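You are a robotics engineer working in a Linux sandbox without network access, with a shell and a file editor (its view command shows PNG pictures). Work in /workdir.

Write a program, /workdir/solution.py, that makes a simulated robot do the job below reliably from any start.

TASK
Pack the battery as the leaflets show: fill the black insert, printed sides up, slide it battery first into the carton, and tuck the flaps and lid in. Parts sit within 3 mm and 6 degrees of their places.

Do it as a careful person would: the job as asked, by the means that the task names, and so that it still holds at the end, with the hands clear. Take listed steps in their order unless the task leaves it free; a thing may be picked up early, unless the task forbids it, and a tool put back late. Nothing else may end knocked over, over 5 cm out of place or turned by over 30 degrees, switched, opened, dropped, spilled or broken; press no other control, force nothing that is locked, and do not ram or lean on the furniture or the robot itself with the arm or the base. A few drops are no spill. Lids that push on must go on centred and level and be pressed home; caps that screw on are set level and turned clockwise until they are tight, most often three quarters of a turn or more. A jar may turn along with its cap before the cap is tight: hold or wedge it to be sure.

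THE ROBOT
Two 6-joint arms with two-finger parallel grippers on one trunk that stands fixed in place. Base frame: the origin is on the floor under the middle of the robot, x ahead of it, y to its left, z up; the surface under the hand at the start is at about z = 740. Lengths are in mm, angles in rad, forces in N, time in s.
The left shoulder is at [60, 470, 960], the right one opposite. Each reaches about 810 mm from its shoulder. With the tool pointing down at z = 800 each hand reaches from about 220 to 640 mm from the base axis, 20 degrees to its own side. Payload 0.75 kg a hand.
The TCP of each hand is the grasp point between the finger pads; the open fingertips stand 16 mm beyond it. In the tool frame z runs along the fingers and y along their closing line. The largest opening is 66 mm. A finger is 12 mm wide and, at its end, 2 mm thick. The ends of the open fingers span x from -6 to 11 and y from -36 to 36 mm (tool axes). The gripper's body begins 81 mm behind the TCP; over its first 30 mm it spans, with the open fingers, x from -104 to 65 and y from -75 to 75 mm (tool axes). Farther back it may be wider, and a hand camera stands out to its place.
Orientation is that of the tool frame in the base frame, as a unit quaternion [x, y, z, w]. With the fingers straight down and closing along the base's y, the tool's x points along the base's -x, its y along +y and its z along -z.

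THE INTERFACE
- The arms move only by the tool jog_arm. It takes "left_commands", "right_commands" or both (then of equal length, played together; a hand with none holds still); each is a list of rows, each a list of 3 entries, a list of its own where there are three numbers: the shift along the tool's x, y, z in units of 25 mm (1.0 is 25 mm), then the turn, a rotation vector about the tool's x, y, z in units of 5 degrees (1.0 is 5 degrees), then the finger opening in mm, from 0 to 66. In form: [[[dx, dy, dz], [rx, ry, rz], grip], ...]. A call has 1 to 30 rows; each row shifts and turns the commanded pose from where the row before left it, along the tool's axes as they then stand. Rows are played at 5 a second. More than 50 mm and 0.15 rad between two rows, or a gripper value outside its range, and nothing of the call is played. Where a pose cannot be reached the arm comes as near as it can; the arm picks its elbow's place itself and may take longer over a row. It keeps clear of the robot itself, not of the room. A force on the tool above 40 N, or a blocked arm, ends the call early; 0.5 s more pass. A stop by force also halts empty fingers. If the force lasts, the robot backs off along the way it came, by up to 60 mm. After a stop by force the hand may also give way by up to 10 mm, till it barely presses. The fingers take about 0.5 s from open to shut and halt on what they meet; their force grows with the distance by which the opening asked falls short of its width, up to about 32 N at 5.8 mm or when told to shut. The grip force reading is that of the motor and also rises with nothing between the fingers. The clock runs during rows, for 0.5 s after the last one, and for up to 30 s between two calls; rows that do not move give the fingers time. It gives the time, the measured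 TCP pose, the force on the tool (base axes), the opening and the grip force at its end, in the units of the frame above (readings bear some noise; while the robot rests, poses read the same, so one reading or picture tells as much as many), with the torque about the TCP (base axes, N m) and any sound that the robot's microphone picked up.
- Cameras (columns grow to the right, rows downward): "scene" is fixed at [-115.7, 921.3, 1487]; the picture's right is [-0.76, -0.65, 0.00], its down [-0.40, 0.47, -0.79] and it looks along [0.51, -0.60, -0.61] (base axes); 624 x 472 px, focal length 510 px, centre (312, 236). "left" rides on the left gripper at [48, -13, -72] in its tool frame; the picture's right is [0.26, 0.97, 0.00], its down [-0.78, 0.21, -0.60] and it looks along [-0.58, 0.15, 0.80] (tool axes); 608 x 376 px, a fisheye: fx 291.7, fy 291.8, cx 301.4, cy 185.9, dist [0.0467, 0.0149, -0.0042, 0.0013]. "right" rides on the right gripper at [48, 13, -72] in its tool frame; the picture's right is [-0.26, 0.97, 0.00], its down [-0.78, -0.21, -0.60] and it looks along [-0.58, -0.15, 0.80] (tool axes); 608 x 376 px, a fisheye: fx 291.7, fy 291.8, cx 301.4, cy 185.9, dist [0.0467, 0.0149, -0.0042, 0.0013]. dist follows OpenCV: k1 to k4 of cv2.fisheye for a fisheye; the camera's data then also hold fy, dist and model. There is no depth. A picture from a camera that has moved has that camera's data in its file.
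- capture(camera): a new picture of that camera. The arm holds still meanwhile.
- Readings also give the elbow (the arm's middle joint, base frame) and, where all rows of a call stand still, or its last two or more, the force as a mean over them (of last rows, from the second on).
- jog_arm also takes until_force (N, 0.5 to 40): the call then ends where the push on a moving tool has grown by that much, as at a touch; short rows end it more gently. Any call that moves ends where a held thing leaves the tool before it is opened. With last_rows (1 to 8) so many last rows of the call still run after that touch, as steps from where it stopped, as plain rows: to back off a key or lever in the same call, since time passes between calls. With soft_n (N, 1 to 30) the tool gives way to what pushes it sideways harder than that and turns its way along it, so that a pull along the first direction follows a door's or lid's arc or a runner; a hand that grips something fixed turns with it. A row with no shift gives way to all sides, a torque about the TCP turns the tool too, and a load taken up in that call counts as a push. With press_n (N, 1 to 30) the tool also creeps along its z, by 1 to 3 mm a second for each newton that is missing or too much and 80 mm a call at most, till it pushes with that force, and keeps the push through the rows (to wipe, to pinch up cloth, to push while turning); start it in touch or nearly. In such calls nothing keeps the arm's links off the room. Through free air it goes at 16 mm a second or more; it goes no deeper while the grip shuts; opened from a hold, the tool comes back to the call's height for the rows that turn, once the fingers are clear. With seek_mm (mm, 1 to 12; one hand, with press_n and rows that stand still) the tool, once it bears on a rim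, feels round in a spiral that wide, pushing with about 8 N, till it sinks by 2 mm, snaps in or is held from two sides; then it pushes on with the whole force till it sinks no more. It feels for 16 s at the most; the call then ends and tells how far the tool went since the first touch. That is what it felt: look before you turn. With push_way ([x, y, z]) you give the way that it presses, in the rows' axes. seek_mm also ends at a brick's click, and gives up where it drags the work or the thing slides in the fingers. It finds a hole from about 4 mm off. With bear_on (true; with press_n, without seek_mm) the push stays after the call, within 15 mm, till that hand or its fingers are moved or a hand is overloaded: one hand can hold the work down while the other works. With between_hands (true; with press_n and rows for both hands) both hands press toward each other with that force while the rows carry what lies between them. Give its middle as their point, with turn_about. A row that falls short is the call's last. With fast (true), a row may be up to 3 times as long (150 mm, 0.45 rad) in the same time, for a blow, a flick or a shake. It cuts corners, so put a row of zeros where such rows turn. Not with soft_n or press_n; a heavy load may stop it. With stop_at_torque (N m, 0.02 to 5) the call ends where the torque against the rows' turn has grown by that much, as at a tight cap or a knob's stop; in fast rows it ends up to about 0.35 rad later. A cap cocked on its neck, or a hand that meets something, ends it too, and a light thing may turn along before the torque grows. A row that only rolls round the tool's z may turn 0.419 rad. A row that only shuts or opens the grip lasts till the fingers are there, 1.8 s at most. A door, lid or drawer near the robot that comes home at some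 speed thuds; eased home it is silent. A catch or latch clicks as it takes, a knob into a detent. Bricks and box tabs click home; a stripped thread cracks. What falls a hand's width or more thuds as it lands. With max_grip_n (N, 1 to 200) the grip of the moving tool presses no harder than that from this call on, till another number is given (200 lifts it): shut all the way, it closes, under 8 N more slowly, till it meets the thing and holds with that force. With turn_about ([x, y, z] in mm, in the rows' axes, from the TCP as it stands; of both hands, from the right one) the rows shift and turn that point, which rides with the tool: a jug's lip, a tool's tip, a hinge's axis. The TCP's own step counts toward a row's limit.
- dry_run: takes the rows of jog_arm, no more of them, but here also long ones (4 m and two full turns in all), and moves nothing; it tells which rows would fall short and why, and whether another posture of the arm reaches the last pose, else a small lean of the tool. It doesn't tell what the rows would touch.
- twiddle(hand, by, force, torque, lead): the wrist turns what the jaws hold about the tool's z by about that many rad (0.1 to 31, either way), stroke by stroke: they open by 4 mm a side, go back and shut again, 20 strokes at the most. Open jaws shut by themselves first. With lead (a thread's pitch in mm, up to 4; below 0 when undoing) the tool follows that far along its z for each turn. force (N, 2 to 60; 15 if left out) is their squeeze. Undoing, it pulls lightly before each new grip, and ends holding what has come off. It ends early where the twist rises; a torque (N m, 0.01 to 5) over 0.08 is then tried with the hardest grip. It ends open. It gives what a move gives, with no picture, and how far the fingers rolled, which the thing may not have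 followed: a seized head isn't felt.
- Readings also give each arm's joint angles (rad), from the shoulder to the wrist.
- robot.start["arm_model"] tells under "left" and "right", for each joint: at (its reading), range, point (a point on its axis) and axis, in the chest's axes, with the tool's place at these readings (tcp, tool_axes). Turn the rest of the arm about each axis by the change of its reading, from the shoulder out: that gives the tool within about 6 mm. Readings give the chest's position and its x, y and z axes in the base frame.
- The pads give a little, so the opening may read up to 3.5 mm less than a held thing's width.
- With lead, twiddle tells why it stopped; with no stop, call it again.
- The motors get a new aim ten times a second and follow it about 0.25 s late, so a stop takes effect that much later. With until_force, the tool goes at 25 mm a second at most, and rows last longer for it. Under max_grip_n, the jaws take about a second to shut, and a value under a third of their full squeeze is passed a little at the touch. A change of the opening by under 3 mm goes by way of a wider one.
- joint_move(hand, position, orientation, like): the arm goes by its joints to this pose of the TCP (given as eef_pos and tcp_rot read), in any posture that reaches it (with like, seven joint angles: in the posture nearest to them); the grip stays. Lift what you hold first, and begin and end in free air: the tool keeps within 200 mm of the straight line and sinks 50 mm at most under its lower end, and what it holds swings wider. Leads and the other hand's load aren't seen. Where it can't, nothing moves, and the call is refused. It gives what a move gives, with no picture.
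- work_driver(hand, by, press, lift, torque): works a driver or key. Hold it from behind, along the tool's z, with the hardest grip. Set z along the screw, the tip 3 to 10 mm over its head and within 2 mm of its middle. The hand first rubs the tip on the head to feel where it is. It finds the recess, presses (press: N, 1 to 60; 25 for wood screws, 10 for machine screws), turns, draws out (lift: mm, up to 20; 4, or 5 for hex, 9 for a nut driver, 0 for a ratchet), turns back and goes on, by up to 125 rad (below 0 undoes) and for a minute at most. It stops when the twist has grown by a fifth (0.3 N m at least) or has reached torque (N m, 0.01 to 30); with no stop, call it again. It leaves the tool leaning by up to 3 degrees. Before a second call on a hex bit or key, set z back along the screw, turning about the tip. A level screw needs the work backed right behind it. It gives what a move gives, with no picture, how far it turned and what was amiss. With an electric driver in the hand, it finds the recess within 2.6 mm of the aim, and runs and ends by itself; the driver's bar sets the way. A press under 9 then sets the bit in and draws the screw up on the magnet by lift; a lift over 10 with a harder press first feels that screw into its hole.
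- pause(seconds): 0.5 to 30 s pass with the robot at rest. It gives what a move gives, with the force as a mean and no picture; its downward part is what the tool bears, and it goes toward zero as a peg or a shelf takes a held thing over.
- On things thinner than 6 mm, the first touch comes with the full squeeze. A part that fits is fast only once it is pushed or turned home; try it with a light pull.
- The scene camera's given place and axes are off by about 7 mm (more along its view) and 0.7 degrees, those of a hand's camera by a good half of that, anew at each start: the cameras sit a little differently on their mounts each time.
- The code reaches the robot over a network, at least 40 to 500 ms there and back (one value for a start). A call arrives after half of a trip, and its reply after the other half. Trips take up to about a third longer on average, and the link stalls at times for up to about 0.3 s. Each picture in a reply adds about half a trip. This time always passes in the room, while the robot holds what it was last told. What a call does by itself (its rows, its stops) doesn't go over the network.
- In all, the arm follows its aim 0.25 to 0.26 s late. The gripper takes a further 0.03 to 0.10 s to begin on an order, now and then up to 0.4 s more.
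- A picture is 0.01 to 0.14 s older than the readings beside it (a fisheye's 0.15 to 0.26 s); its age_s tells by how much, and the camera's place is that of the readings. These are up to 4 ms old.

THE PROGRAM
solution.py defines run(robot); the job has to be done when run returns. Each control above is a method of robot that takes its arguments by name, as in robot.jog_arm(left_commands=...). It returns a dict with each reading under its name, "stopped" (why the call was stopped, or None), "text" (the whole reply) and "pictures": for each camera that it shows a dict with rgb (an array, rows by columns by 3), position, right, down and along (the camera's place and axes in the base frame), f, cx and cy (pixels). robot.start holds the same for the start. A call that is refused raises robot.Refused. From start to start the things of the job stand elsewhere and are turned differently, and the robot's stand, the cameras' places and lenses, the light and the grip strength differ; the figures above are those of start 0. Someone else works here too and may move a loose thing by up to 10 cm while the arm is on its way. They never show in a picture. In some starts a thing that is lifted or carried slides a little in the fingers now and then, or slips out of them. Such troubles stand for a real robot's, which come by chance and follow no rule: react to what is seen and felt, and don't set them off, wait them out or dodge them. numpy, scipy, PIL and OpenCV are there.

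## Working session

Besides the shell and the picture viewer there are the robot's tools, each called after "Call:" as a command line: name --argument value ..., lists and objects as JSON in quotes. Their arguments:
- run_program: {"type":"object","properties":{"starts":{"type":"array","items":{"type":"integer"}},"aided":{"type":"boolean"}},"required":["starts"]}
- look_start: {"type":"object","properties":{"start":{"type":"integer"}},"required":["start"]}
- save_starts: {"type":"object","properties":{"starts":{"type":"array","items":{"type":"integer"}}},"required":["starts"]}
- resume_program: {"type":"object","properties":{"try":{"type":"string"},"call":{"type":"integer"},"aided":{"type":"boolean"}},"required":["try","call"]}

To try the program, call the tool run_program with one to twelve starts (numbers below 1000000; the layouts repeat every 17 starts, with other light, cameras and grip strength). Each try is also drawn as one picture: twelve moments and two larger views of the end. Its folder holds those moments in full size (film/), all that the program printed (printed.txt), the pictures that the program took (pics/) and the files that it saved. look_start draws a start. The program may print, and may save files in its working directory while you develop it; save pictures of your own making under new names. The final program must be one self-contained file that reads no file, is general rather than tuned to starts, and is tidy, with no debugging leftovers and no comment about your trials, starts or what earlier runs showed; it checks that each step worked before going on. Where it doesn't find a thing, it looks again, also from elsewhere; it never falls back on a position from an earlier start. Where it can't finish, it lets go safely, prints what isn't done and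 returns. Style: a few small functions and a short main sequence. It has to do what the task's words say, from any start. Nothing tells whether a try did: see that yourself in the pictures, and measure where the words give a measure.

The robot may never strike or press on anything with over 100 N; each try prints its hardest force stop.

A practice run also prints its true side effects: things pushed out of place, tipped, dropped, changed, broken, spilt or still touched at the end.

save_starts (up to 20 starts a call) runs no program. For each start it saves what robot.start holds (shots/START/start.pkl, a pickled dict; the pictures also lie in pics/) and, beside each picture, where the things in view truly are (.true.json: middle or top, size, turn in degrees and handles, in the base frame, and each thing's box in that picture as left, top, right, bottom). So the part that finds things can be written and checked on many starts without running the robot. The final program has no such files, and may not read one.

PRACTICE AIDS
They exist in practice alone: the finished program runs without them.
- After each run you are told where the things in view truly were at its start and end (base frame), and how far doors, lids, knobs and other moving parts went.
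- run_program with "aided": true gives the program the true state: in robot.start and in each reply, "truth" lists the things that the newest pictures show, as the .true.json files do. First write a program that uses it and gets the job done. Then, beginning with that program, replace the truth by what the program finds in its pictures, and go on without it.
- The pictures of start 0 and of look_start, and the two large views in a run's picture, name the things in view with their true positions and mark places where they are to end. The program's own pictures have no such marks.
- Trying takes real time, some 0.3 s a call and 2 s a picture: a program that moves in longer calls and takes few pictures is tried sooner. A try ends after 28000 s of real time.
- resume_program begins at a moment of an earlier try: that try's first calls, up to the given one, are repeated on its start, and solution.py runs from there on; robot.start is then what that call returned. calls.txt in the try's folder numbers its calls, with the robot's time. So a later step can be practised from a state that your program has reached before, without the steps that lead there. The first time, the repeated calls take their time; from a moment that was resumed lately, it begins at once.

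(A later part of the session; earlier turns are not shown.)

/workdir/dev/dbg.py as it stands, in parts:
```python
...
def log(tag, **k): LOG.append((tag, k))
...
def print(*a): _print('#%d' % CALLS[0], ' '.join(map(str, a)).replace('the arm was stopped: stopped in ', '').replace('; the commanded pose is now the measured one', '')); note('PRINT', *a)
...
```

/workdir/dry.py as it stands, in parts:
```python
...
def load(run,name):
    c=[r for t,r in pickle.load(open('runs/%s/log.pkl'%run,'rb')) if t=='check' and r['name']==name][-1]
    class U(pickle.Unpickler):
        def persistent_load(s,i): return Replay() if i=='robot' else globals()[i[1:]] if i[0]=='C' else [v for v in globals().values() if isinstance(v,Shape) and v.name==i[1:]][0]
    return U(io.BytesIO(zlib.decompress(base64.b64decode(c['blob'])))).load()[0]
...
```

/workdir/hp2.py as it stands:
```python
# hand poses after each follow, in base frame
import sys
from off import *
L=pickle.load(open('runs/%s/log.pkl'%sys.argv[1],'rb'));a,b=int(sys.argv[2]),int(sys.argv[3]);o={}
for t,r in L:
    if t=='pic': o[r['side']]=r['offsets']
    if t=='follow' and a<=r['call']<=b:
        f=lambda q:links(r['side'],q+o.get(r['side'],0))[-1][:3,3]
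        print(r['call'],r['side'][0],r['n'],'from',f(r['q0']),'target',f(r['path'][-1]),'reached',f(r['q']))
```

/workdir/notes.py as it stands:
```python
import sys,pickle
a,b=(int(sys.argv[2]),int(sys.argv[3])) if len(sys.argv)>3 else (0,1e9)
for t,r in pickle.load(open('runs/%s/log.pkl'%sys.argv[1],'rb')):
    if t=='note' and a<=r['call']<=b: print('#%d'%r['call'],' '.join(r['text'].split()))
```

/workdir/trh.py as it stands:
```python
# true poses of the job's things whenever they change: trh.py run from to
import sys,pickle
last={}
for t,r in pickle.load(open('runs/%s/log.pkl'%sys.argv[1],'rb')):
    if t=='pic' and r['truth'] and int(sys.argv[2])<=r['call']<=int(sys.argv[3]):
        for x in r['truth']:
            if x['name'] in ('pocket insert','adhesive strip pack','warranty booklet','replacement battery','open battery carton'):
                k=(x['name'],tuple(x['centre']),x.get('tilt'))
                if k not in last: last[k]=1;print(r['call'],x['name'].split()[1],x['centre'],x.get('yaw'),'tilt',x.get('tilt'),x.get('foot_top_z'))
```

Call:
run_program --starts '[17,18,19,22,23,24,26,29]' --aided true

```text
start 17: the program ran to its end; ended at 473 s after 231 calls; force stops 0; side effects: none; picture: runs/046_start17/film.png
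truly, at the start (base frame, mm): pocket insert middle [276.0, 124.0, 747.0], turned 93.0 degrees; replacement battery middle [418.0, 294.0, 762.0], turned -81.0 degrees; warranty booklet middle [446.0, 106.0, 761.0], turned -81.0 degrees; adhesive strip pack middle [403.0, 191.0, 761.0], turned -81.0 degrees; adhesive strip pack middle [462.0, 200.0, 761.0], turned -81.0 degrees; open battery carton middle [370.0, 490.0, 780.0], turned 180.0 degrees; dust flap middle [425.0, 382.0, 781.0], turned to 105.0 degrees (shut 0.0, open 150.0); carton lid middle [369.0, 381.0, 769.0], turned to 100.0 degrees (shut 0.0, open 175.0); dust flap middle [313.0, 383.0, 781.0], turned to 105.0 degrees (shut 0.0, open 150.0); tuck tongue middle [369.0, 366.0, 768.0], turned to 80.0 degrees (shut -20.0, open 90.0); parts rest middle [431.0, 205.0, 750.0], turned -81.0 degrees; leaflet middle [723.0, 527.0, 873.0], turned -95.0 degrees; leaflet middle [670.0, 57.0, 873.0], turned -90.0 degrees; white cell nest middle [525.0, -288.0, 746.0], turned -90.0 degrees
truly, at the end (base frame, mm): open battery carton middle [371.0, 490.0, 780.0], turned 180.0 degrees; tuck tongue middle [371.0, 393.0, 788.0], turned to -7.6 degrees (shut -20.0, open 90.0); carton lid middle [371.0, 388.0, 780.0], turned to 11.9 degrees (shut 0.0, open 175.0); yellow cell nest middle [525.0, -458.0, 746.0], turned -90.0 degrees; blue cell nest middle [525.0, -373.0, 746.0], turned -90.0 degrees; white cell nest middle [525.0, -288.0, 746.0], turned -90.0 degrees; parts rest middle [431.0, 205.0, 750.0], turned -81.0 degrees; long sample battery middle [675.0, -453.0, 762.0], turned 0.0 degrees; short sample battery middle [675.0, -375.0, 762.0], turned 0.0 degrees; cell rest middle [675.0, -375.0, 750.0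], turned -90.0 degrees; leaflet middle [723.0, 527.0, 873.0], turned -95.0 degrees; slim sample battery middle [675.0, -297.0, 762.0], turned 0.0 degrees
truly, parts that move: dust flap turns from 0 (shut) to 150 (open) degrees: 105 at the start, 105 to 105 on the way, 105 at the end; carton lid turns from 0 (shut) to 175 (open) degrees: 100 at the start, -0 to 100.3 on the way, 11.9 at the end; dust flap turns from 0 (shut) to 150 (open) degrees: 105 at the start, 105 to 105 on the way, 105 at the end; tuck tongue turns from -20 (shut) to 90 (open) degrees: 80 at the start, -25 to 80 on the way, -7.6 at the end; dust flap turns from 0 (shut) to 150 (open) degrees: 105 at the start, 105 to 105 on the way, 105 at the end; dust flap turns from 0 (shut) to 150 (open) degrees: 105 at the start, -0 to 105 on the way, 5.8 at the end; dust flap turns from 0 (shut) to 150 (open) degrees: 105 at the start, 105 to 105 on the way, 105 at the end; dust flap turns from 0 (shut) to 150 (open) degrees: 105 at the start, 105 to 105 on the way, 105 at the end
#221 Trying again: the lid is not tucked in
#231 The battery is packed.

start 18: the program ran to its end; ended at 1002 s after 455 calls; force stops 0; side effects: none; picture: runs/046_start18/film.png
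truly, at the start (base frame, mm): pocket insert middle [335.0, 31.0, 747.0], turned -99.0 degrees; replacement battery middle [479.0, 58.0, 762.0], turned -88.0 degrees; warranty booklet middle [487.0, -132.0, 761.0], turned -88.0 degrees; adhesive strip pack middle [453.0, -43.0, 761.0], turned -88.0 degrees; adhesive strip pack middle [513.0, -41.0, 761.0], turned -88.0 degrees; open battery carton middle [370.0, 340.0, 780.0], turned 180.0 degrees; tuck tongue middle [370.0, 216.0, 768.0], turned to 80.0 degrees (shut -20.0, open 90.0); carton lid middle [370.0, 231.0, 769.0], turned to 100.0 degrees (shut 0.0, open 175.0); dust flap middle [426.0, 232.0, 781.0], turned to 105.0 degrees (shut 0.0, open 150.0); parts rest middle [483.0, -32.0, 750.0], turned -88.0 degrees; leaflet middle [675.0, -81.0, 873.0], turned -88.0 degrees; white cell nest middle [525.0, -438.0, 746.0], turned -90.0 degrees; blue cell nest middle [525.0, -523.0, 746.0], turned -90.0 degrees
truly, at the end (base frame, mm): open battery carton middle [370.0, 340.0, 780.0], turned 180.0 degrees; tuck tongue middle [370.0, 244.0, 788.0], turned to -7.4 degrees (shut -20.0, open 90.0); carton lid middle [370.0, 238.0, 780.0], turned to 11.5 degrees (shut 0.0, open 175.0); white cell nest middle [525.0, -438.0, 746.0], turned -90.0 degrees; blue cell nest middle [525.0, -523.0, 746.0], turned -90.0 degrees; yellow cell nest middle [525.0, -608.0, 746.0], turned -90.0 degrees; slim sample battery middle [675.0, -447.0, 762.0], turned 0.0 degrees; short sample battery middle [675.0, -525.0, 762.0], turned 0.0 degrees; cell rest middle [675.0, -525.0, 750.0], turned -90.0 degrees; leaflet middle [736.0, 385.0, 873.0], turned -91.0 degrees; folded red t-shirt middle [420.0, 798.0, 769.0], turned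 -89.0 degrees; long sample battery middle [675.0, -603.0, 762.0], turned 0.0 degrees
truly, parts that move: tuck tongue turns from -20 (shut) to 90 (open) degrees: 80 at the start, -21.4 to 80.1 on the way, -7.4 at the end; carton lid turns from 0 (shut) to 175 (open) degrees: 100 at the start, -0 to 100.8 on the way, 11.5 at the end; dust flap turns from 0 (shut) to 150 (open) degrees: 105 at the start, 105 to 105 on the way, 105 at the end; dust flap turns from 0 (shut) to 150 (open) degrees: 105 at the start, -0 to 105 on the way, 5.7 at the end; dust flap turns from 0 (shut) to 150 (open) degrees: 105 at the start, 1.7 to 105 on the way, 5.7 at the end; dust flap turns from 0 (shut) to 150 (open) degrees: 105 at the start, 105 to 105 on the way, 105 at the end; dust flap turns from 0 (shut) to 150 (open) degrees: 105 at the start, 105 to 105 on the way, 105 at the end; dust flap turns from 0 (shut) to 150 (open) degrees: 105 at the start, 105 to 105 on the way, 105 at the end
#59 Trying again: the strip pack is not held
#120 Trying again: the strip pack does not lie in its pocket
#212 Trying again: the booklet does not lie in its pocket
#284 Trying again: the insert is not held
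#337 Trying again: row 4 (left hand): the held thing left the tool
#445 Trying again: the lid is not tucked in
#455 The battery is packed.

start 19: the program ran to its end; ended at 634 s after 296 calls; force stops 0; side effects: none; picture: runs/046_start19/film.png
truly, at the start (base frame, mm): pocket insert middle [345.0, -54.0, 747.0], turned 83.0 degrees; replacement battery middle [489.0, 77.0, 762.0], turned -93.0 degrees; warranty booklet middle [480.0, -113.0, 761.0], turned -93.0 degrees; adhesive strip pack middle [454.0, -22.0, 761.0], turned -93.0 degrees; adhesive strip pack middle [514.0, -25.0, 761.0], turned -93.0 degrees; open battery carton middle [370.0, 440.0, 780.0], turned 180.0 degrees; parts rest middle [485.0, -13.0, 750.0], turned -93.0 degrees; tuck tongue middle [370.0, 316.0, 768.0], turned to 80.0 degrees (shut -20.0, open 90.0); dust flap middle [314.0, 332.0, 781.0], turned to 105.0 degrees (shut 0.0, open 150.0); carton lid middle [370.0, 331.0, 769.0], turned to 100.0 degrees (shut 0.0, open 175.0); dust flap middle [426.0, 332.0, 781.0], turned to 105.0 degrees (shut 0.0, open 150.0); white cell nest middle [525.0, -338.0, 746.0], turned -90.0 degrees; blue cell nest middle [525.0, -423.0, 746.0], turned -90.0 degrees; leaflet middle [721.0, 26.0, 873.0], turned -90.0 degrees
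truly, at the end (base frame, mm): open battery carton middle [370.0, 440.0, 780.0], turned 180.0 degrees; tuck tongue middle [370.0, 344.0, 788.0], turned to -7.1 degrees (shut -20.0, open 90.0); carton lid middle [370.0, 338.0, 780.0], turned to 11.2 degrees (shut 0.0, open 175.0); leaflet middle [603.0, 482.0, 873.0], turned -97.0 degrees; blue cell nest middle [525.0, -423.0, 746.0], turned -90.0 degrees; yellow cell nest middle [525.0, -508.0, 746.0], turned -90.0 degrees; white cell nest middle [525.0, -338.0, 746.0], turned -90.0 degrees; short sample battery middle [675.0, -425.0, 762.0], turned 0.0 degrees; long sample battery middle [675.0, -503.0, 762.0], turned 0.0 degrees; slim sample battery middle [675.0, -347.0, 762.0], turned 0.0 degrees; cell rest middle [675.0, -425.0, 750.0], turned -90.0 degrees
truly, parts that move: tuck tongue turns from -20 (shut) to 90 (open) degrees: 80 at the start, -25 to 80 on the way, -7.1 at the end; dust flap turns from 0 (shut) to 150 (open) degrees: 105 at the start, -0 to 105 on the way, 5.6 at the end; carton lid turns from 0 (shut) to 175 (open) degrees: 100 at the start, -0 to 100.2 on the way, 11.2 at the end; dust flap turns from 0 (shut) to 150 (open) degrees: 105 at the start, 1.7 to 105 on the way, 5.6 at the end; dust flap turns from 0 (shut) to 150 (open) degrees: 105 at the start, 5.6 to 105 on the way, 5.6 at the end; dust flap turns from 0 (shut) to 150 (open) degrees: 105 at the start, -0 to 105 on the way, 36.7 at the end; dust flap turns from 0 (shut) to 150 (open) degrees: 105 at the start, 105 to 105 on the way, 105 at the end; dust flap turns from 0 (shut) to 150 (open) degrees: 105 at the start, 105 to 105 on the way, 105 at the end
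#144 Trying again: the booklet does not lie in its pocket
#262 Trying again: the lid is not tucked in
#274 Trying again: the lid is not tucked in
#286 Trying again: the lid is not tucked in
#296 The battery is packed.

start 22: the program ran to its end; ended at 385 s after 215 calls; force stops 0; side effects: none; picture: runs/046_start22/film.png
truly, at the start (base frame, mm): pocket insert middle [331.0, 127.0, 747.0], turned -102.0 degrees; replacement battery middle [490.0, 247.0, 762.0], turned -91.0 degrees; warranty booklet middle [486.0, 57.0, 761.0], turned -91.0 degrees; adhesive strip pack middle [458.0, 148.0, 761.0], turned -91.0 degrees; adhesive strip pack middle [518.0, 147.0, 761.0], turned -91.0 degrees; open battery carton middle [420.0, 440.0, 780.0], turned 180.0 degrees; dust flap middle [476.0, 332.0, 781.0], turned to 105.0 degrees (shut 0.0, open 150.0); carton lid middle [420.0, 331.0, 769.0], turned to 100.0 degrees (shut 0.0, open 175.0); tuck tongue middle [420.0, 316.0, 768.0], turned to 80.0 degrees (shut -20.0, open 90.0); dust flap middle [364.0, 332.0, 781.0], turned to 105.0 degrees (shut 0.0, open 150.0); parts rest middle [488.0, 157.0, 750.0], turned -91.0 degrees; leaflet middle [728.0, 488.0, 873.0], turned -88.0 degrees; white cell nest middle [575.0, -338.0, 746.0], turned -90.0 degrees; leaflet middle [740.0, 30.0, 873.0], turned -88.0 degrees
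truly, at the end (base frame, mm): open battery carton middle [420.0, 440.0, 780.0], turned -180.0 degrees; tuck tongue middle [420.0, 344.0, 788.0], turned to -7.4 degrees (shut -20.0, open 90.0); carton lid middle [420.0, 338.0, 780.0], turned to 11.5 degrees (shut 0.0, open 175.0); blue cell nest middle [575.0, -423.0, 746.0], turned -90.0 degrees; yellow cell nest middle [575.0, -508.0, 746.0], turned -90.0 degrees; white cell nest middle [575.0, -338.0, 746.0], turned -90.0 degrees; parts rest middle [488.0, 157.0, 750.0], turned -91.0 degrees; leaflet middle [728.0, 488.0, 873.0], turned -88.0 degrees
truly, parts that move: dust flap turns from 0 (shut) to 150 (open) degrees: 105 at the start, -0 to 105 on the way, 5.7 at the end; carton lid turns from 0 (shut) to 175 (open) degrees: 100 at the start, -0 to 100.2 on the way, 11.5 at the end; tuck tongue turns from -20 (shut) to 90 (open) degrees: 80 at the start, -25 to 80.1 on the way, -7.4 at the end; dust flap turns from 0 (shut) to 150 (open) degrees: 105 at the start, -0 to 105 on the way, 5.7 at the end; dust flap turns from 0 (shut) to 150 (open) degrees: 105 at the start, 5.7 to 105 on the way, 5.7 at the end; dust flap turns from 0 (shut) to 150 (open) degrees: 105 at the start, 105 to 105 on the way, 105 at the end; dust flap turns from 0 (shut) to 150 (open) degrees: 105 at the start, 105 to 105 on the way, 105 at the end; dust flap turns from 0 (shut) to 150 (open) degrees: 105 at the start, 105 to 105 on the way, 105 at the end
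#215 The battery is packed.

start 23: the program ran to its end; ended at 1346 s after 539 calls; force stops 0; side effects: none; picture: runs/046_start23/film.png
truly, at the start (base frame, mm): pocket insert middle [270.0, 175.0, 747.0], turned -78.0 degrees; replacement battery middle [421.0, 94.0, 762.0], turned -87.0 degrees; warranty booklet middle [429.0, -95.0, 761.0], turned -87.0 degrees; adhesive strip pack middle [395.0, -7.0, 761.0], turned -87.0 degrees; adhesive strip pack middle [455.0, -4.0, 761.0], turned -87.0 degrees; open battery carton middle [320.0, 390.0, 780.0], turned 180.0 degrees; dust flap middle [376.0, 282.0, 781.0], turned to 105.0 degrees (shut 0.0, open 150.0); carton lid middle [320.0, 281.0, 769.0], turned to 100.0 degrees (shut 0.0, open 175.0); tuck tongue middle [320.0, 266.0, 768.0], turned to 80.0 degrees (shut -20.0, open 90.0); dust flap middle [264.0, 282.0, 781.0], turned to 105.0 degrees (shut 0.0, open 150.0); parts rest middle [425.0, 4.0, 750.0], turned -87.0 degrees; leaflet middle [633.0, 426.0, 873.0], turned -88.0 degrees; leaflet middle [615.0, -35.0, 873.0], turned -95.0 degrees; white cell nest middle [475.0, -388.0, 746.0], turned -90.0 degrees
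truly, at the end (base frame, mm): pocket insert middle [314.0, 194.0, 750.0], turned -90.0 degrees; replacement battery middle [313.0, 234.0, 752.0], turned -89.0 degrees; warranty booklet middle [314.0, 144.0, 752.0], turned -90.0 degrees; open battery carton middle [319.0, 390.0, 780.0], turned -180.0 degrees; tuck tongue middle [319.0, 275.0, 789.0], turned to 73.5 degrees (shut -20.0, open 90.0); carton lid middle [319.0, 284.0, 777.0], turned to 44.1 degrees (shut 0.0, open 175.0); dust flap middle [263.0, 283.0, 781.0], turned to 107.2 degrees (shut 0.0, open 150.0); dust flap middle [375.0, 283.0, 781.0], turned to 105.0 degrees (shut 0.0, open 150.0); white cell nest middle [475.0, -388.0, 746.0], turned -90.0 degrees; blue cell nest middle [475.0, -473.0, 746.0], turned -90.0 degrees; yellow cell nest middle [475.0, -558.0, 746.0], turned -90.0 degrees; parts rest middle [425.0, 4.0, 750.0], turned -87.0 degrees; leaflet middle [633.0, 426.0, 873.0], turned -88.0 degrees; slim sample battery middle [625.0, -397.0, 762.0], turned 0.0 degrees; short sample battery middle [625.0, -475.0, 762.0], turned 0.0 degrees; cell rest middle [625.0, -475.0, 750.0], turned -90.0 degrees
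truly, parts that move: dust flap turns from 0 (shut) to 150 (open) degrees: 105 at the start, 105 to 105 on the way, 105 at the end; carton lid turns from 0 (shut) to 175 (open) degrees: 100 at the start, -0 to 100 on the way, 44.1 at the end; tuck tongue turns from -20 (shut) to 90 (open) degrees: 80 at the start, 17.7 to 80 on the way, 73.5 at the end; dust flap turns from 0 (shut) to 150 (open) degrees: 105 at the start, 105 to 105 on the way, 105 at the end; dust flap turns from 0 (shut) to 150 (open) degrees: 105 at the start, 105 to 109.7 on the way, 107.2 at the end; dust flap turns from 0 (shut) to 150 (open) degrees: 105 at the start, 105 to 105 on the way, 105 at the end; dust flap turns from 0 (shut) to 150 (open) degrees: 105 at the start, 105 to 105 on the way, 105 at the end; dust flap turns from 0 (shut) to 150 (open) degrees: 105 at the start, 105 to 105 on the way, 105 at the end
#214 Trying again: the insert catches in the carton's mouth
#288 Trying again: the insert catches in the carton's mouth
#372 Trying again: the insert catches in the carton's mouth
#452 Trying again: the insert catches in the carton's mouth
#530 Trying again: row 6 (left hand): the held thing left the tool
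#539 Trying again: the booklet is out of reach
#539 Trying again: the booklet is out of reach
#539 Trying again: the booklet is out of reach
#539 Trying again: the booklet is out of reach
#539 Not done: load carton (the booklet is out of reach)

start 24: the program ran to its end; ended at 628 s after 302 calls; force stops 0; side effects: none; picture: runs/046_start24/film.png
truly, at the start (base frame, mm): pocket insert middle [237.0, 213.0, 747.0], turned -111.0 degrees; replacement battery middle [449.0, 154.0, 762.0], turned -88.0 degrees; warranty booklet middle [457.0, -35.0, 761.0], turned -88.0 degrees; adhesive strip pack middle [423.0, 53.0, 761.0], turned -88.0 degrees; adhesive strip pack middle [483.0, 56.0, 761.0], turned -88.0 degrees; open battery carton middle [320.0, 490.0, 780.0], turned 180.0 degrees; parts rest middle [452.0, 65.0, 750.0], turned -88.0 degrees; dust flap middle [376.0, 382.0, 781.0], turned to 105.0 degrees (shut 0.0, open 150.0); tuck tongue middle [320.0, 366.0, 768.0], turned to 80.0 degrees (shut -20.0, open 90.0); carton lid middle [320.0, 381.0, 769.0], turned to 100.0 degrees (shut 0.0, open 175.0); leaflet middle [656.0, 64.0, 873.0], turned -86.0 degrees; white cell nest middle [475.0, -288.0, 746.0], turned -90.0 degrees; leaflet middle [549.0, 523.0, 873.0], turned -97.0 degrees; blue cell nest middle [475.0, -373.0, 746.0], turned -90.0 degrees
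truly, at the end (base frame, mm): open battery carton middle [320.0, 490.0, 780.0], turned 180.0 degrees; tuck tongue middle [320.0, 394.0, 788.0], turned to -7.2 degrees (shut -20.0, open 90.0); carton lid middle [320.0, 388.0, 780.0], turned to 11.3 degrees (shut 0.0, open 175.0); leaflet middle [549.0, 523.0, 873.0], turned -97.0 degrees; yellow cell nest middle [475.0, -458.0, 746.0], turned -90.0 degrees; blue cell nest middle [475.0, -373.0, 746.0], turned -90.0 degrees; white cell nest middle [475.0, -288.0, 746.0], turned -90.0 degrees; long sample battery middle [625.0, -453.0, 762.0], turned 0.0 degrees; short sample battery middle [625.0, -375.0, 762.0], turned 0.0 degrees; cell rest middle [625.0, -375.0, 750.0], turned -90.0 degrees; slim sample battery middle [625.0, -297.0, 762.0], turned 0.0 degrees
truly, parts that move: dust flap turns from 0 (shut) to 150 (open) degrees: 105 at the start, 105 to 105 on the way, 105 at the end; tuck tongue turns from -20 (shut) to 90 (open) degrees: 80 at the start, -25 to 80.1 on the way, -7.2 at the end; carton lid turns from 0 (shut) to 175 (open) degrees: 100 at the start, -0 to 100.2 on the way, 11.3 at the end; dust flap turns from 0 (shut) to 150 (open) degrees: 105 at the start, -0 to 105 on the way, 5.6 at the end; dust flap turns from 0 (shut) to 150 (open) degrees: 105 at the start, -0 to 105 on the way, 5.6 at the end; dust flap turns from 0 (shut) to 150 (open) degrees: 105 at the start, 105 to 105 on the way, 105 at the end; dust flap turns from 0 (shut) to 150 (open) degrees: 105 at the start, 105 to 105 on the way, 105 at the end; dust flap turns from 0 (shut) to 150 (open) degrees: 105 at the start, 105 to 105 on the way, 105 at the end
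#63 Trying again: the strip pack is not held
#148 Trying again: the booklet does not lie in its pocket
#178 Trying again: row 10 (left hand): the held thing left the tool
#302 The battery is packed.

start 26: the program ran to its end; ended at 521 s after 272 calls; force stops 0; side effects: none; picture: runs/046_start26/film.png
truly, at the start (base frame, mm): pocket insert middle [248.0, -57.0, 747.0], turned -103.0 degrees; replacement battery middle [434.0, 79.0, 762.0], turned -95.0 degrees; warranty booklet middle [417.0, -110.0, 761.0], turned -95.0 degrees; adhesive strip pack middle [395.0, -18.0, 761.0], turned -95.0 degrees; adhesive strip pack middle [455.0, -23.0, 761.0], turned -95.0 degrees; open battery carton middle [320.0, 340.0, 780.0], turned 180.0 degrees; tuck tongue middle [320.0, 216.0, 768.0], turned to 80.0 degrees (shut -20.0, open 90.0); carton lid middle [320.0, 231.0, 769.0], turned to 100.0 degrees (shut 0.0, open 175.0); dust flap middle [376.0, 232.0, 781.0], turned to 105.0 degrees (shut 0.0, open 150.0); white cell nest middle [475.0, -438.0, 746.0], turned -90.0 degrees; parts rest middle [426.0, -10.0, 750.0], turned -95.0 degrees; blue cell nest middle [475.0, -523.0, 746.0], turned -90.0 degrees; leaflet middle [650.0, -89.0, 873.0], turned -89.0 degrees; slim sample battery middle [625.0, -447.0, 762.0], turned 0.0 degrees; short sample battery middle [625.0, -525.0, 762.0], turned 0.0 degrees; yellow cell nest middle [475.0, -608.0, 746.0], turned -90.0 degrees
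truly, at the end (base frame, mm): open battery carton middle [319.0, 340.0, 780.0], turned 180.0 degrees; tuck tongue middle [319.0, 244.0, 788.0], turned to -7.3 degrees (shut -20.0, open 90.0); white cell nest middle [475.0, -438.0, 746.0], turned -90.0 degrees; carton lid middle [319.0, 238.0, 780.0], turned to 11.4 degrees (shut 0.0, open 175.0); blue cell nest middle [475.0, -523.0, 746.0], turned -90.0 degrees; yellow cell nest middle [475.0, -608.0, 746.0], turned -90.0 degrees; leaflet middle [629.0, 371.0, 873.0], turned -90.0 degrees; slim sample battery middle [625.0, -447.0, 762.0], turned 0.0 degrees; short sample battery middle [625.0, -525.0, 762.0], turned 0.0 degrees; cell rest middle [625.0, -525.0, 750.0], turned -90.0 degrees; long sample battery middle [625.0, -603.0, 762.0], turned 0.0 degrees; folded red t-shirt middle [370.0, 798.0, 769.0], turned -89.0 degrees; folded grey t-shirt middle [366.0, 788.0, 749.0], turned -91.0 degrees
truly, parts that move: tuck tongue turns from -20 (shut) to 90 (open) degrees: 80 at the start, -25 to 80.1 on the way, -7.3 at the end; carton lid turns from 0 (shut) to 175 (open) degrees: 100 at the start, -0 to 100.8 on the way, 11.4 at the end; dust flap turns from 0 (shut) to 150 (open) degrees: 105 at the start, 5.7 to 105 on the way, 5.7 at the end; dust flap turns from 0 (shut) to 150 (open) degrees: 105 at the start, 105 to 105 on the way, 105 at the end; dust flap turns from 0 (shut) to 150 (open) degrees: 105 at the start, 105 to 105 on the way, 105 at the end; dust flap turns from 0 (shut) to 150 (open) degrees: 105 at the start, 105 to 105 on the way, 105 at the end; dust flap turns from 0 (shut) to 150 (open) degrees: 105 at the start, 105 to 105 on the way, 105 at the end; dust flap turns from 0 (shut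) to 150 (open) degrees: 105 at the start, 105 to 105 on the way, 105 at the end
#272 The battery is packed.

start 29: the program ran to its end; ended at 482 s after 240 calls; force stops 0; side effects: none; picture: runs/046_start29/film.png
truly, at the start (base frame, mm): pocket insert middle [301.0, 131.0, 747.0], turned -65.0 degrees; replacement battery middle [521.0, 231.0, 762.0], turned -92.0 degrees; warranty booklet middle [515.0, 41.0, 761.0], turned -92.0 degrees; adhesive strip pack middle [488.0, 132.0, 761.0], turned -92.0 degrees; adhesive strip pack middle [548.0, 130.0, 761.0], turned -92.0 degrees; open battery carton middle [370.0, 440.0, 780.0], turned 180.0 degrees; dust flap middle [426.0, 332.0, 781.0], turned to 105.0 degrees (shut 0.0, open 150.0); tuck tongue middle [370.0, 316.0, 768.0], turned to 80.0 degrees (shut -20.0, open 90.0); carton lid middle [370.0, 331.0, 769.0], turned to 100.0 degrees (shut 0.0, open 175.0); dust flap middle [314.0, 332.0, 781.0], turned to 105.0 degrees (shut 0.0, open 150.0); parts rest middle [518.0, 141.0, 750.0], turned -92.0 degrees; leaflet middle [689.0, 35.0, 873.0], turned -90.0 degrees; white cell nest middle [525.0, -338.0, 746.0], turned -90.0 degrees; leaflet middle [712.0, 483.0, 873.0], turned -94.0 degrees
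truly, at the end (base frame, mm): open battery carton middle [369.0, 440.0, 780.0], turned 180.0 degrees; tuck tongue middle [369.0, 343.0, 788.0], turned to -7.4 degrees (shut -20.0, open 90.0); carton lid middle [369.0, 338.0, 780.0], turned to 11.6 degrees (shut 0.0, open 175.0); blue cell nest middle [525.0, -423.0, 746.0], turned -90.0 degrees; yellow cell nest middle [525.0, -508.0, 746.0], turned -90.0 degrees; white cell nest middle [525.0, -338.0, 746.0], turned -90.0 degrees; short sample battery middle [675.0, -425.0, 762.0], turned 0.0 degrees; leaflet middle [712.0, 483.0, 873.0], turned -94.0 degrees; long sample battery middle [675.0, -503.0, 762.0], turned 0.0 degrees; slim sample battery middle [675.0, -347.0, 762.0], turned 0.0 degrees; cell rest middle [675.0, -425.0, 750.0], turned -90.0 degrees; parts rest middle [518.0, 141.0, 750.0], turned -92.0 degrees
truly, parts that move: dust flap turns from 0 (shut) to 150 (open) degrees: 105 at the start, 105 to 105 on the way, 105 at the end; tuck tongue turns from -20 (shut) to 90 (open) degrees: 80 at the start, -25 to 80.1 on the way, -7.4 at the end; carton lid turns from 0 (shut) to 175 (open) degrees: 100 at the start, -0 to 100.2 on the way, 11.6 at the end; dust flap turns from 0 (shut) to 150 (open) degrees: 105 at the start, 105 to 105 on the way, 105 at the end; dust flap turns from 0 (shut) to 150 (open) degrees: 105 at the start, 5.7 to 105 on the way, 5.7 at the end; dust flap turns from 0 (shut) to 150 (open) degrees: 105 at the start, 105 to 105 on the way, 105 at the end; dust flap turns from 0 (shut) to 150 (open) degrees: 105 at the start, 105 to 105 on the way, 105 at the end; dust flap turns from 0 (shut) to 150 (open) degrees: 105 at the start, 105 to 105 on the way, 105 at the end
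#53 Trying again: the strip pack is not held
#240 The battery is packed.
```

```bash
cd /workdir; python3 notes.py 046_start23 160 215| cut -c1-200; python3 trh.py 046_start23 180 215; python3 hp2.py 046_start23 190 212
```

```text
#166 settle 9 [-0.2 -0.07 1.19] [-0.13 0.2 -0.03]
#167 fingers (41.2,) w 41.2 [0.5 0.72 0.14] F 0.0
#169 fingers (66,) w 65.9 [-1.14 1.33 0.28] F 0.0
#170 track l insert True 1.00 230/231 [ 0.78 -0.15 0.52 0.13 -0.02 0.08]
#170 misfit battery True [-0.52 -0.53 0. -0.91 -1.63 -0.08] 0.86 79/95
#172 track l carton True 1.00 168/168 [-0.2 2.74 0.73 -0.01 0.04 0.41]
#174 track l carton True 0.98 149/150 [-0.63 0.56 -0.16 -0.05 0.03 0.13]
#177 track l insert True 0.99 178/179 [-3.01 0.05 -2.1 -0.06 0.2 0.25]
#179 track l insert True 1.00 149/149 [-0.38 0.51 0.35 0.13 -0.06 -0.09]
#182 settle 2 [0.15 0.05 0.16] [ 0.03 -0.03 0.02]
#184 fingers (10.600000000000001, 200) w 15.8 [-0.17 0.4 -0.02] F 27.0
#184 GRASP left insert level [306.5 48.2 740.23 0.1 0.04 -87.71] grip [ 12.3 0. 9.62 0. 5. -90. ] got [12.23 1.11 11.4 ]
#186 hold insert w 15.8 1.00 95/95 [-0.11 0.39 0.54 0.37 -0.07 -0.03] hand [ 12.35 0.79 10.85 0.3 4.86 -89.9 ]
#189 hold insert w 15.8 0.81 81/94 [-0.07 -0.36 0.73 1. 0.8 0.13] hand [ 12.28 1.3 10.27 1.09 3.86 -89.98]
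#191 hold insert w 15.8 0.81 71/93 [-0.16 -0.1 1.31 0.43 0.89 0.14] hand [ 12.31 1.44 9.15 1.99 3.44 -90.06]
#193 hold insert w 15.8 0.81 82/95 [ 0.05 -0.09 -0.84 -0.86 0.13 0.33] hand [ 12.25 1.31 10.04 2.12 4.3 -90.38]
#194 settle 0 [-0.65 -0.64 -0.15] [ 0.04 0.01 -0.16]
#195 jog_arm ['heard: thud']
#197 jog_arm ['heard: thud']
#199 jog_arm ['heard: thud']
#201 jog_arm ['heard: thud']
#207 hold insert w 15.8 1.00 92/92 [ 0.3 0.23 -1.11 -1.19 -1.42 -0.1 ] hand [ 12.22 0.87 10.87 0.68 5.48 -90.41]
#209 fingers (20.8,) w 21.2 [ 0.17 -0.39 0.02] F 0.0
#211 fingers (66,) w 66.3 [ 0.09 -0.31 -0.47] F 0.1
#214 fingers (66,) w 66.3 [-0.4 -0.07 0.24] F 0.1
#214 PRINT Trying again: the insert catches in the carton's mouth
#215 track l parts rest True 0.80 36/36 [ 3.13 0.17 0.19 0.02 -0.02 -0.51]
186 insert [304.0, 48.0, 761.0] -87.0 tilt 0 [754.0, 768.0]
186 battery [302.0, 87.0, 763.0] -87.0 tilt 0 [761.0, 766.0]
186 booklet [307.0, -2.0, 763.0] -87.0 tilt 0 [761.0, 764.0]
186 strip [290.0, -3.0, 759.0] -88.0 tilt 0 [758.0, 760.0]
186 strip [325.0, -2.0, 759.0] -87.0 tilt 0 [758.0, 760.0]
186 battery [321.0, 389.0, 780.0] -180.0 tilt 0 [770.0, 790.0]
189 insert [320.0, 152.0, 784.0] -90.0 tilt 0 [776.0, 791.0]
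189 battery [319.0, 191.0, 786.0] -90.0 tilt 0 [783.0, 789.0]
189 booklet [321.0, 102.0, 786.0] -89.0 tilt 0 [784.0, 788.0]
189 strip [303.0, 102.0, 782.0] -90.0 tilt 0 [781.0, 784.0]
189 strip [338.0, 102.0, 782.0] -90.0 tilt 0 [781.0, 784.0]
191 insert [319.0, 180.0, 784.0] -90.0 tilt 2 [773.0, 794.0]
191 battery [318.0, 220.0, 785.0] -90.0 tilt 2 [781.0, 789.0]
191 booklet [319.0, 131.0, 787.0] -90.0 tilt 2 [784.0, 790.0]
191 strip [302.0, 130.0, 784.0] -90.0 tilt 2 [782.0, 786.0]
191 strip [337.0, 130.0, 783.0] -90.0 tilt 2 [781.0, 785.0]
191 battery [320.0, 390.0, 780.0] 180.0 tilt 0 [770.0, 791.0]
193 insert [322.0, 191.0, 782.0] -89.0 tilt 3 [770.0, 794.0]
193 battery [321.0, 230.0, 783.0] -89.0 tilt 3 [779.0, 788.0]
193 booklet [323.0, 142.0, 786.0] -89.0 tilt 3 [782.0, 789.0]
193 strip [306.0, 141.0, 782.0] -90.0 tilt 3 [780.0, 785.0]
193 strip [341.0, 141.0, 781.0] -89.0 tilt 3 [779.0, 783.0]
193 battery [321.0, 390.0, 780.0] -180.0 tilt 0 [770.0, 790.0]
207 insert [304.0, 52.0, 752.0] -87.0 tilt 2 [743.0, 762.0]
207 battery [302.0, 91.0, 754.0] -87.0 tilt 2 [751.0, 758.0]
207 booklet [307.0, 2.0, 755.0] -87.0 tilt 2 [752.0, 758.0]
207 strip [289.0, 1.0, 752.0] -88.0 tilt 2 [750.0, 754.0]
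207 strip [324.0, 3.0, 751.0] -87.0 tilt 2 [749.0, 752.0]
215 insert [306.0, 50.0, 747.0] -87.0 tilt 0 [740.0, 754.0]
215 battery [303.0, 89.0, 749.0] -87.0 tilt 0 [747.0, 752.0]
215 booklet [309.0, 0.0, 749.0] -87.0 tilt 0 [747.0, 750.0]
215 strip [291.0, -1.0, 745.0] -88.0 tilt 0 [744.0, 746.0]
215 strip [326.0, 1.0, 745.0] -87.0 tilt 0 [744.0, 746.0]
190 l 12 from [322.64 139.47 789.14] target [323.2  172.87 786.69] reached [321.5  167.52 789.81]
192 l 6 from [321.5  167.52 789.81] target [323.34 181.83 784.14] reached [324.97 178.66 787.74]
194 l 2 from [324.97 178.66 787.74] target [323.21 181.9  785.03] reached [322.56 181.26 784.87]
195 l 6 from [322.56 181.26 784.87] target [323.21 195.9  784.77] reached [321.6  182.14 789.4 ]
196 l 4 from [321.6  182.14 789.4 ] target [323.2  175.82 786.35] reached [322.44 176.19 784.82]
197 l 7 from [322.44 176.19 784.82] target [323.21 195.9  786.27] reached [320.92 182.97 789.45]
198 l 4 from [320.92 182.97 789.45] target [323.21 176.7  783.55] reached [321.33 178.87 782.52]
199 l 7 from [321.33 178.87 782.52] target [323.21 195.89 783.47] reached [320.22 183.12 786.27]
200 l 4 from [320.22 183.12 786.27] target [323.2  176.88 787.55] reached [322.97 178.09 786.63]
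201 l 7 from [322.97 178.09 786.63] target [323.21 195.91 787.47] reached [321.38 183.23 790.19]
202 l 9 from [321.38 183.23 790.19] target [323.2  159.9  785.11] reached [323.03 161.75 783.44]
206 l 60 from [323.3  161.42 783.67] target [308.28  36.01 760.26] reached [307.9   39.43 757.09]
208 l 3 from [307.9   39.43 757.09] target [307.84  36.02 751.39] reached [309.27  37.   752.18]
210 l 5 from [309.44  36.61 752.2 ] target [309.44  36.61 777.2 ] reached [309.77  35.76 777.11]
212 l 2 from [309.87  35.45 776.64] target [307.96  35.63 796.54] reached [308.82  35.74 797.46]
```

View /workdir/runs/046_start23/film.png

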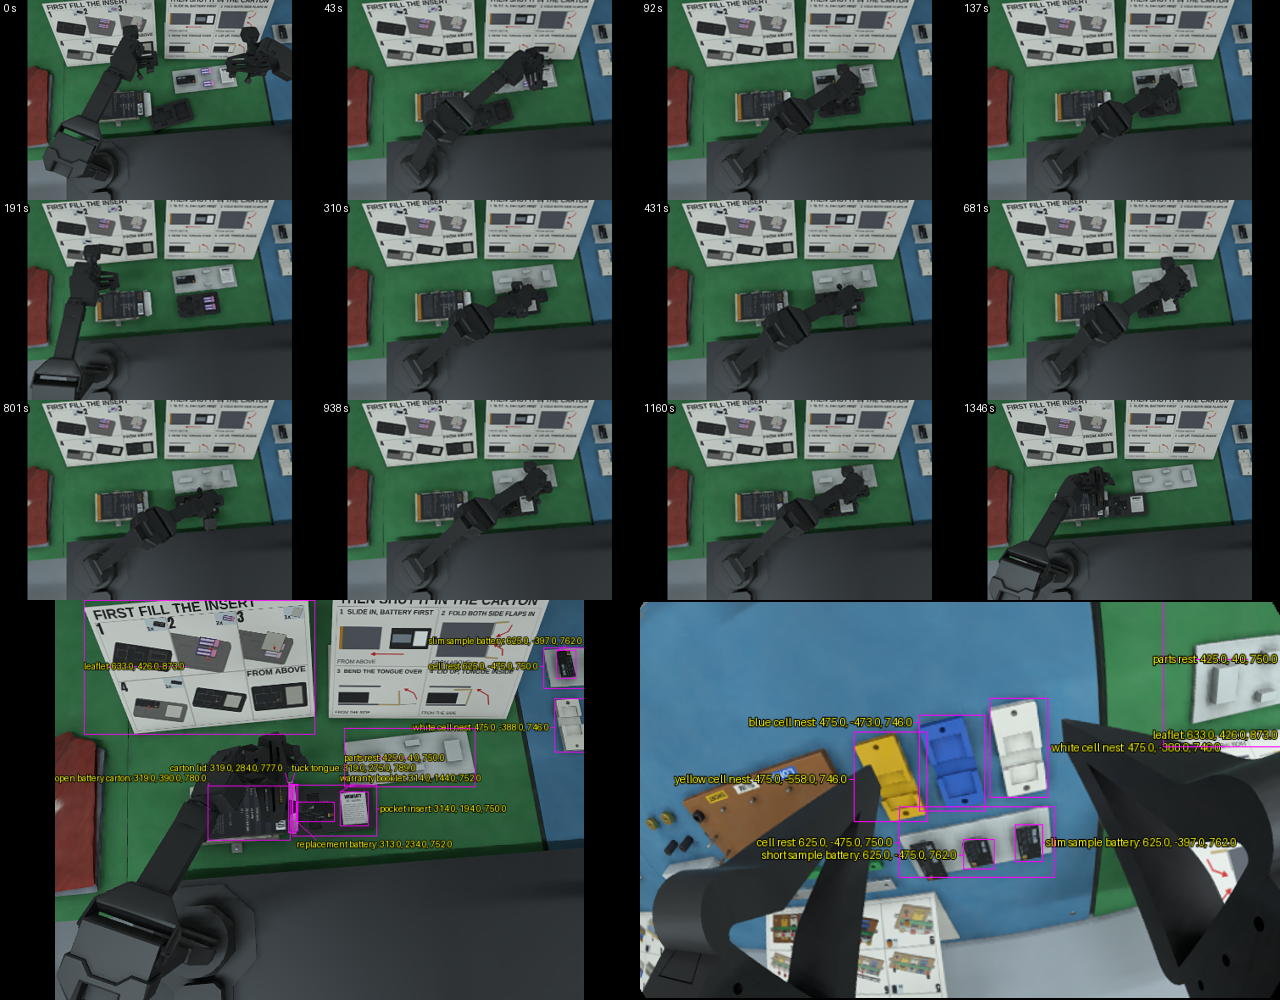

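```bash
cd /workdir; cat sf.py; python3 sf.py 046_23:186 046_23:189 046_23:191 046_23:193 1; python3 - <<'E'
import pickle
for t,r in pickle.load(open('/workdir/runs/046_start23/log.pkl','rb')):
    if t=='pic' and 170<r['call']<210: print(r['call'],[(x['name'],x['now']) for x in r['truth'] if 'now' in x])
    if t=='call' and 187<=r['call']<=195: print(r['call'],[l for l in r['text'].split('\n') if l.startswith('left_wrist') or l.startswith('left_joint')])
E
```

```text
# sf.py run:call ... : pictures with the last fit of each shape
from off import *
import sys
SH={s.name:s for s in (INSERT,REST,STRIP,BOOKLET,BATTERY,CARTON)};ims=[];s=1
for a in sys.argv[1:]:
    if ':' not in a: s=float(a);continue
    run,n=a.split(':');run=run.replace('_','_start');n=int(n);L=pickle.load(open('runs/%s/log.pkl'%run,'rb'))
    r=[r for t,r in L if t=='pic' and r['call']<=n][-1];n=r['call']
    arm=Arm(Rb,r['side']);arm.camera=r['camera'];v=View(arm,r['picture'])
    for h in finger_hulls(r['width']): v.hide(inv(arm.camera),h)
    im=cv2.resize((255*(r['picture']['rgb']/255.)**.7).astype(np.uint8),None,fx=s,fy=s,interpolation=cv2.INTER_CUBIC)
    for f in {f['shape']:f for t,f in L if t=='fit' and f['call']==n}.values(): draw(v,f['T'],SH[f['shape']].edges,im,s)
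    cv2.putText(im,'%s #%d'%(run,n),(3,14),0,.5,(255,255,0));ims.append(im)
save(tile(ims,max(1,int(2/s+.3))))
172 [('carton lid', 82.7), ('tuck tongue', 77.0), ('dust flap', 105.0), ('dust flap', 105.0)]
174 [('tuck tongue', 77.0), ('dust flap', 105.0), ('carton lid', 82.7), ('dust flap', 105.0)]
177 [('tuck tongue', 77.0), ('carton lid', 82.7), ('dust flap', 105.0)]
179 [('tuck tongue', 77.0), ('carton lid', 82.7), ('dust flap', 105.0)]
186 [('tuck tongue', 77.0), ('carton lid', 82.7), ('dust flap', 105.0)]
187 ['left_wrist_force: [5.0, -10.7, -4.9]', 'left_wrist_torque: [0.07, 0.03, 0.12]', 'left_joint angles: [1.045, 0.585, 0.0, 1.627, -0.127, 0.901, -2.042]']
188 ['left_wrist_force: [0.7, -0.6, -3.1]', 'left_wrist_torque: [-0.05, 0.02, -0.02]', 'left_joint angles: [0.948, 0.457, 0.0, 1.852, -0.126, 0.789, -2.159]']
189 [('tuck tongue', 77.0), ('carton lid', 82.7), ('dust flap', 105.0), ('dust flap', 105.0)]
190 ['left_wrist_force: [-2.7, -0.2, -0.2]', 'left_wrist_torque: [-0.06, -0.06, 0.1]', 'left_joint angles: [0.892, 0.394, 0.0, 1.962, -0.086, 0.726, -2.248]']
191 [('tuck tongue', 21.2), ('carton lid', 66.2), ('dust flap', 105.0), ('dust flap', 105.0)]
192 ['left_wrist_force: [1.3, -2.7, 0.7]', 'left_wrist_torque: [-0.13, 0.01, 0.12]', 'left_joint angles: [0.857, 0.38, 0.0, 1.997, -0.059, 0.695, -2.295]']
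193 [('carton lid', 16.6), ('tuck tongue', 17.7), ('dust flap', 105.0), ('dust flap', 105.0)]
194 ['left_wrist_force: [0.0, -1.6, -0.9]', 'left_wrist_torque: [0.03, 0.05, 0.04]', 'left_joint angles: [0.864, 0.38, 0.0, 2.011, -0.079, 0.684, -2.285]']
195 ['left_wrist_force: [2.2, -10.4, -1.9]', 'left_wrist_torque: [-0.01, 0.15, 0.24]', 'left_joint angles: [0.859, 0.353, 0.0, 2.04, -0.065, 0.653, -2.309]']
207 [('tuck tongue', 73.5), ('carton lid', 44.4), ('dust flap', 105.0)]
```

```bash
cd /workdir; for a in "18 44 60" "24 48 64" "29 38 54"; do set -- $a; python3 notes.py 046_start$1 $2 $3| cut -c1-200; python3 trh.py 046_start$1 $2 $3 | grep strip;  python3 hp2.py 046_start$1 $2 $3; done
```

```text
#44 track r strip pack True 1.00 146/146 [ 0.34 0.86 1.59 0.15 0.06 -0.22]
#50 settle 5 [-0.5 -0.44 1.39] [-0.04 -0.02 -0.01]
#52 fingers (20, 10) w 20.0 [0.84 0.99 0.27] F 0.1
#52 GRASP right strip pack level [513.42 -35.24 761.26 -0. -0. -88.65] grip [12. 0. 0.44 0. 20. 0. ] got [12.56 -0.06 2.75]
#54 hold strip pack w 20.0 1.00 146/146 [ 0.34 0.86 1.59 0.15 0.06 -0.22] hand [12.56 -0.06 2.75 0.12 20.03 -0.19]
#56 fingers (25.0,) w 24.9 [-2.66 -0.99 0.23] F 0.1
#59 fingers (66,) w 66.0 [0.56 0.65 3.97] F 0.1
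#59 PRINT Trying again: the strip pack is not held
#60 track l carton True 0.95 217/221 [ 6.77 0.39 -3.52 -0.05 -0.48 0.22]
#60 track l insert True 1.00 96/96 [ 3.95 0.56 0.41 0.01 -0.06 0.72]
#60 track l parts rest True 0.69 31/31 [ 1.09 0.6 -0.01 -0.01 0. 0.28]
44 strip [453.0, -43.0, 761.0] -88.0 tilt 0 [760.0, 762.0]
44 strip [513.0, -41.0, 761.0] -88.0 tilt 0 [760.0, 762.0]
45 r 5 from [509.92 -47.86 785.58] target [514.63 -49.05 766.65] reached [514.91 -49.89 766.05]
51 r 4 from [514.13 -49.5  768.03] target [514.61 -47.68 762.89] reached [515.6  -49.19 764.93]
53 r 3 from [516.45 -48.21 765.2 ] target [516.42 -48.21 779.2 ] reached [516.09 -48.73 775.44]
57 r 2 from [512.42 -49.5  773.61] target [512.74 -56.23 792.44] reached [513.87 -55.61 794.53]
#50 track l strip pack True 1.00 146/146 [-1.05 -1.74 1.77 0.13 -0.11 0.14]
#52 track l strip pack True 1.00 146/146 [ 0.51 -0.05 0.09 0. 0.01 0.04]
#54 settle 1 [-0.51 0.28 -0.08] [-0.03 0.05 0.04]
#56 fingers (20, 10) w 19.4 [ 0.79 -0.87 2.56] F 0.0
#56 GRASP left strip pack level [478.39 55.75 760.66 0. 0. -87.61] grip [ 0. 0. -0.37 0. 10. 180. ] got [0.87 0.01 3.48]
#58 hold strip pack w 19.4 1.00 146/146 [ 0.51 -0.05 0.09 0. 0.01 0.04] hand [ 0.87 0.01 3.48 0.22 10.03 -179.96]
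#60 fingers (24.4,) w 24.5 [-0.17 0.13 -0.03] F 0.1
#63 fingers (66,) w 65.8 [0.9 0.05 2.24] F 0.1
#63 PRINT Trying again: the strip pack is not held
#64 track l insert True 1.00 168/168 [ 1.44 1.03 0.12 -0. 0. 0.16]
#64 track l parts rest True 0.84 85/89 [-1.6 -0.13 -0.34 -0.04 0.03 -0. ]
#64 track l strip pack True 1.00 146/146 [0.02 0.05 0.39 0.03 0.01 0.06]
#64 track l strip pack True 1.00 146/146 [0.04 0.01 0.32 0.02 0.01 0.01]
#64 ADOPT strip pack True [477.94 55.94 760.8 -1.64 2.99 -88.01] -> [477.96 55.98 760.59 -0. 0. -87.95] level
50 strip [423.0, 53.0, 761.0] -88.0 tilt 0 [760.0, 762.0]
50 strip [483.0, 56.0, 761.0] -88.0 tilt 0 [760.0, 762.0]
49 l 66 from [340.51  -1.36 777.88] target [479.03  55.58 830.31] reached [479.04  57.1  829.27]
51 l 6 from [478.8   57.01 829.07] target [477.26  56.29 786.5 ] reached [478.45  55.61 783.36]
53 l 4 from [479.54  55.22 782.18] target [478.29  56.09 764.38] reached [477.53  54.55 765.02]
54 l 1 from [477.53  54.55 765.02] target [478.29  56.09 764.38] reached [477.78  56.37 764.3 ]
55 l 3 from [477.78  56.37 764.3 ] target [478.32  55.4  760.44] reached [476.55  55.36 761.73]
57 l 3 from [477.34  54.49 764.29] target [477.34  54.49 778.29] reached [478.03  53.08 782.23]
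61 l 2 from [477.66  53.83 781.46] target [477.55  57.42 801.13] reached [476.39  57.67 803.68]
#38 track l strip pack True 1.00 146/146 [ 0.83 1.46 1.59 0.15 -0.09 -0. ]
#40 track l strip pack True 1.00 146/146 [-0.37 0.03 -0.7 -0.05 0.01 0.07]
#44 settle 3 [-0.07 -0.54 0.45] [-0.1 0.14 0.02]
#46 fingers (20, 10) w 19.8 [-0.13 0.05 0.27] F 0.1
#46 GRASP left strip pack level [547.66 124.02 760.21 0.01 -0.01 -92.16] grip [ 0. 0. -0.37 0. 10. 180. ] got [0.63 0. 1.91]
#48 hold strip pack w 19.8 1.00 146/146 [-0.37 0.03 -0.7 -0.05 0.01 0.07] hand [ 0.63 0. 1.91 0.17 10.02 179.93]
#50 fingers (24.8,) w 24.8 [ 0.56 -0.31 0.06] F 0.0
#53 fingers (66,) w 66.1 [-0.37 0.22 1.15] F 0.0
#53 PRINT Trying again: the strip pack is not held
#54 track l insert True 1.00 166/166 [ 0.58 -0.9 0.6 -0.09 -0.21 -0.18]
#54 track l parts rest True 0.84 83/87 [-0.54 0.19 0.07 -0.01 -0.08 -0.04]
#54 track l strip pack True 1.00 146/146 [ 0.01 0.05 0.39 0.02 0.01 -0.04]
#54 track l strip pack True 1.00 146/146 [0.03 0.01 0.31 0.02 0.01 0. ]
#54 ADOPT strip pack True [550.77 124.17 760.37 -1.89 1.86 -95.12] -> [550.77 124.23 760.04 -0. 0. -95.16] level
38 strip [488.0, 132.0, 761.0] -92.0 tilt 0 [760.0, 762.0]
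38 strip [548.0, 130.0, 761.0] -92.0 tilt 0 [760.0, 762.0]
48 strip [551.0, 131.0, 761.0] -95.0 tilt 0 [760.0, 762.0]
39 l 6 from [547.19 125.5  830.04] target [548.71 123.44 786.37] reached [547.45 122.16 784.86]
41 l 5 from [546.38 122.75 783.38] target [547.71 125.06 763.24] reached [549.33 123.32 765.68]
42 l 1 from [549.33 123.32 765.68] target [547.71 125.06 763.24] reached [548.96 124.28 764.77]
43 l 1 from [548.96 124.28 764.77] target [547.71 125.06 763.24] reached [547.69 124.52 762.54]
44 l 1 from [547.69 124.52 762.54] target [547.71 125.06 763.24] reached [547.64 124.51 763.69]
45 l 4 from [547.64 124.51 763.69] target [547.68 124.36 759.3 ] reached [547.66 123.69 761.31]
47 l 3 from [547.53 123.74 761.58] target [547.55 123.73 775.58] reached [547.65 123.69 778.05]
51 l 2 from [548.46 122.89 778.97] target [548.55 126.42 798.66] reached [548.04 125.66 797.07]
```

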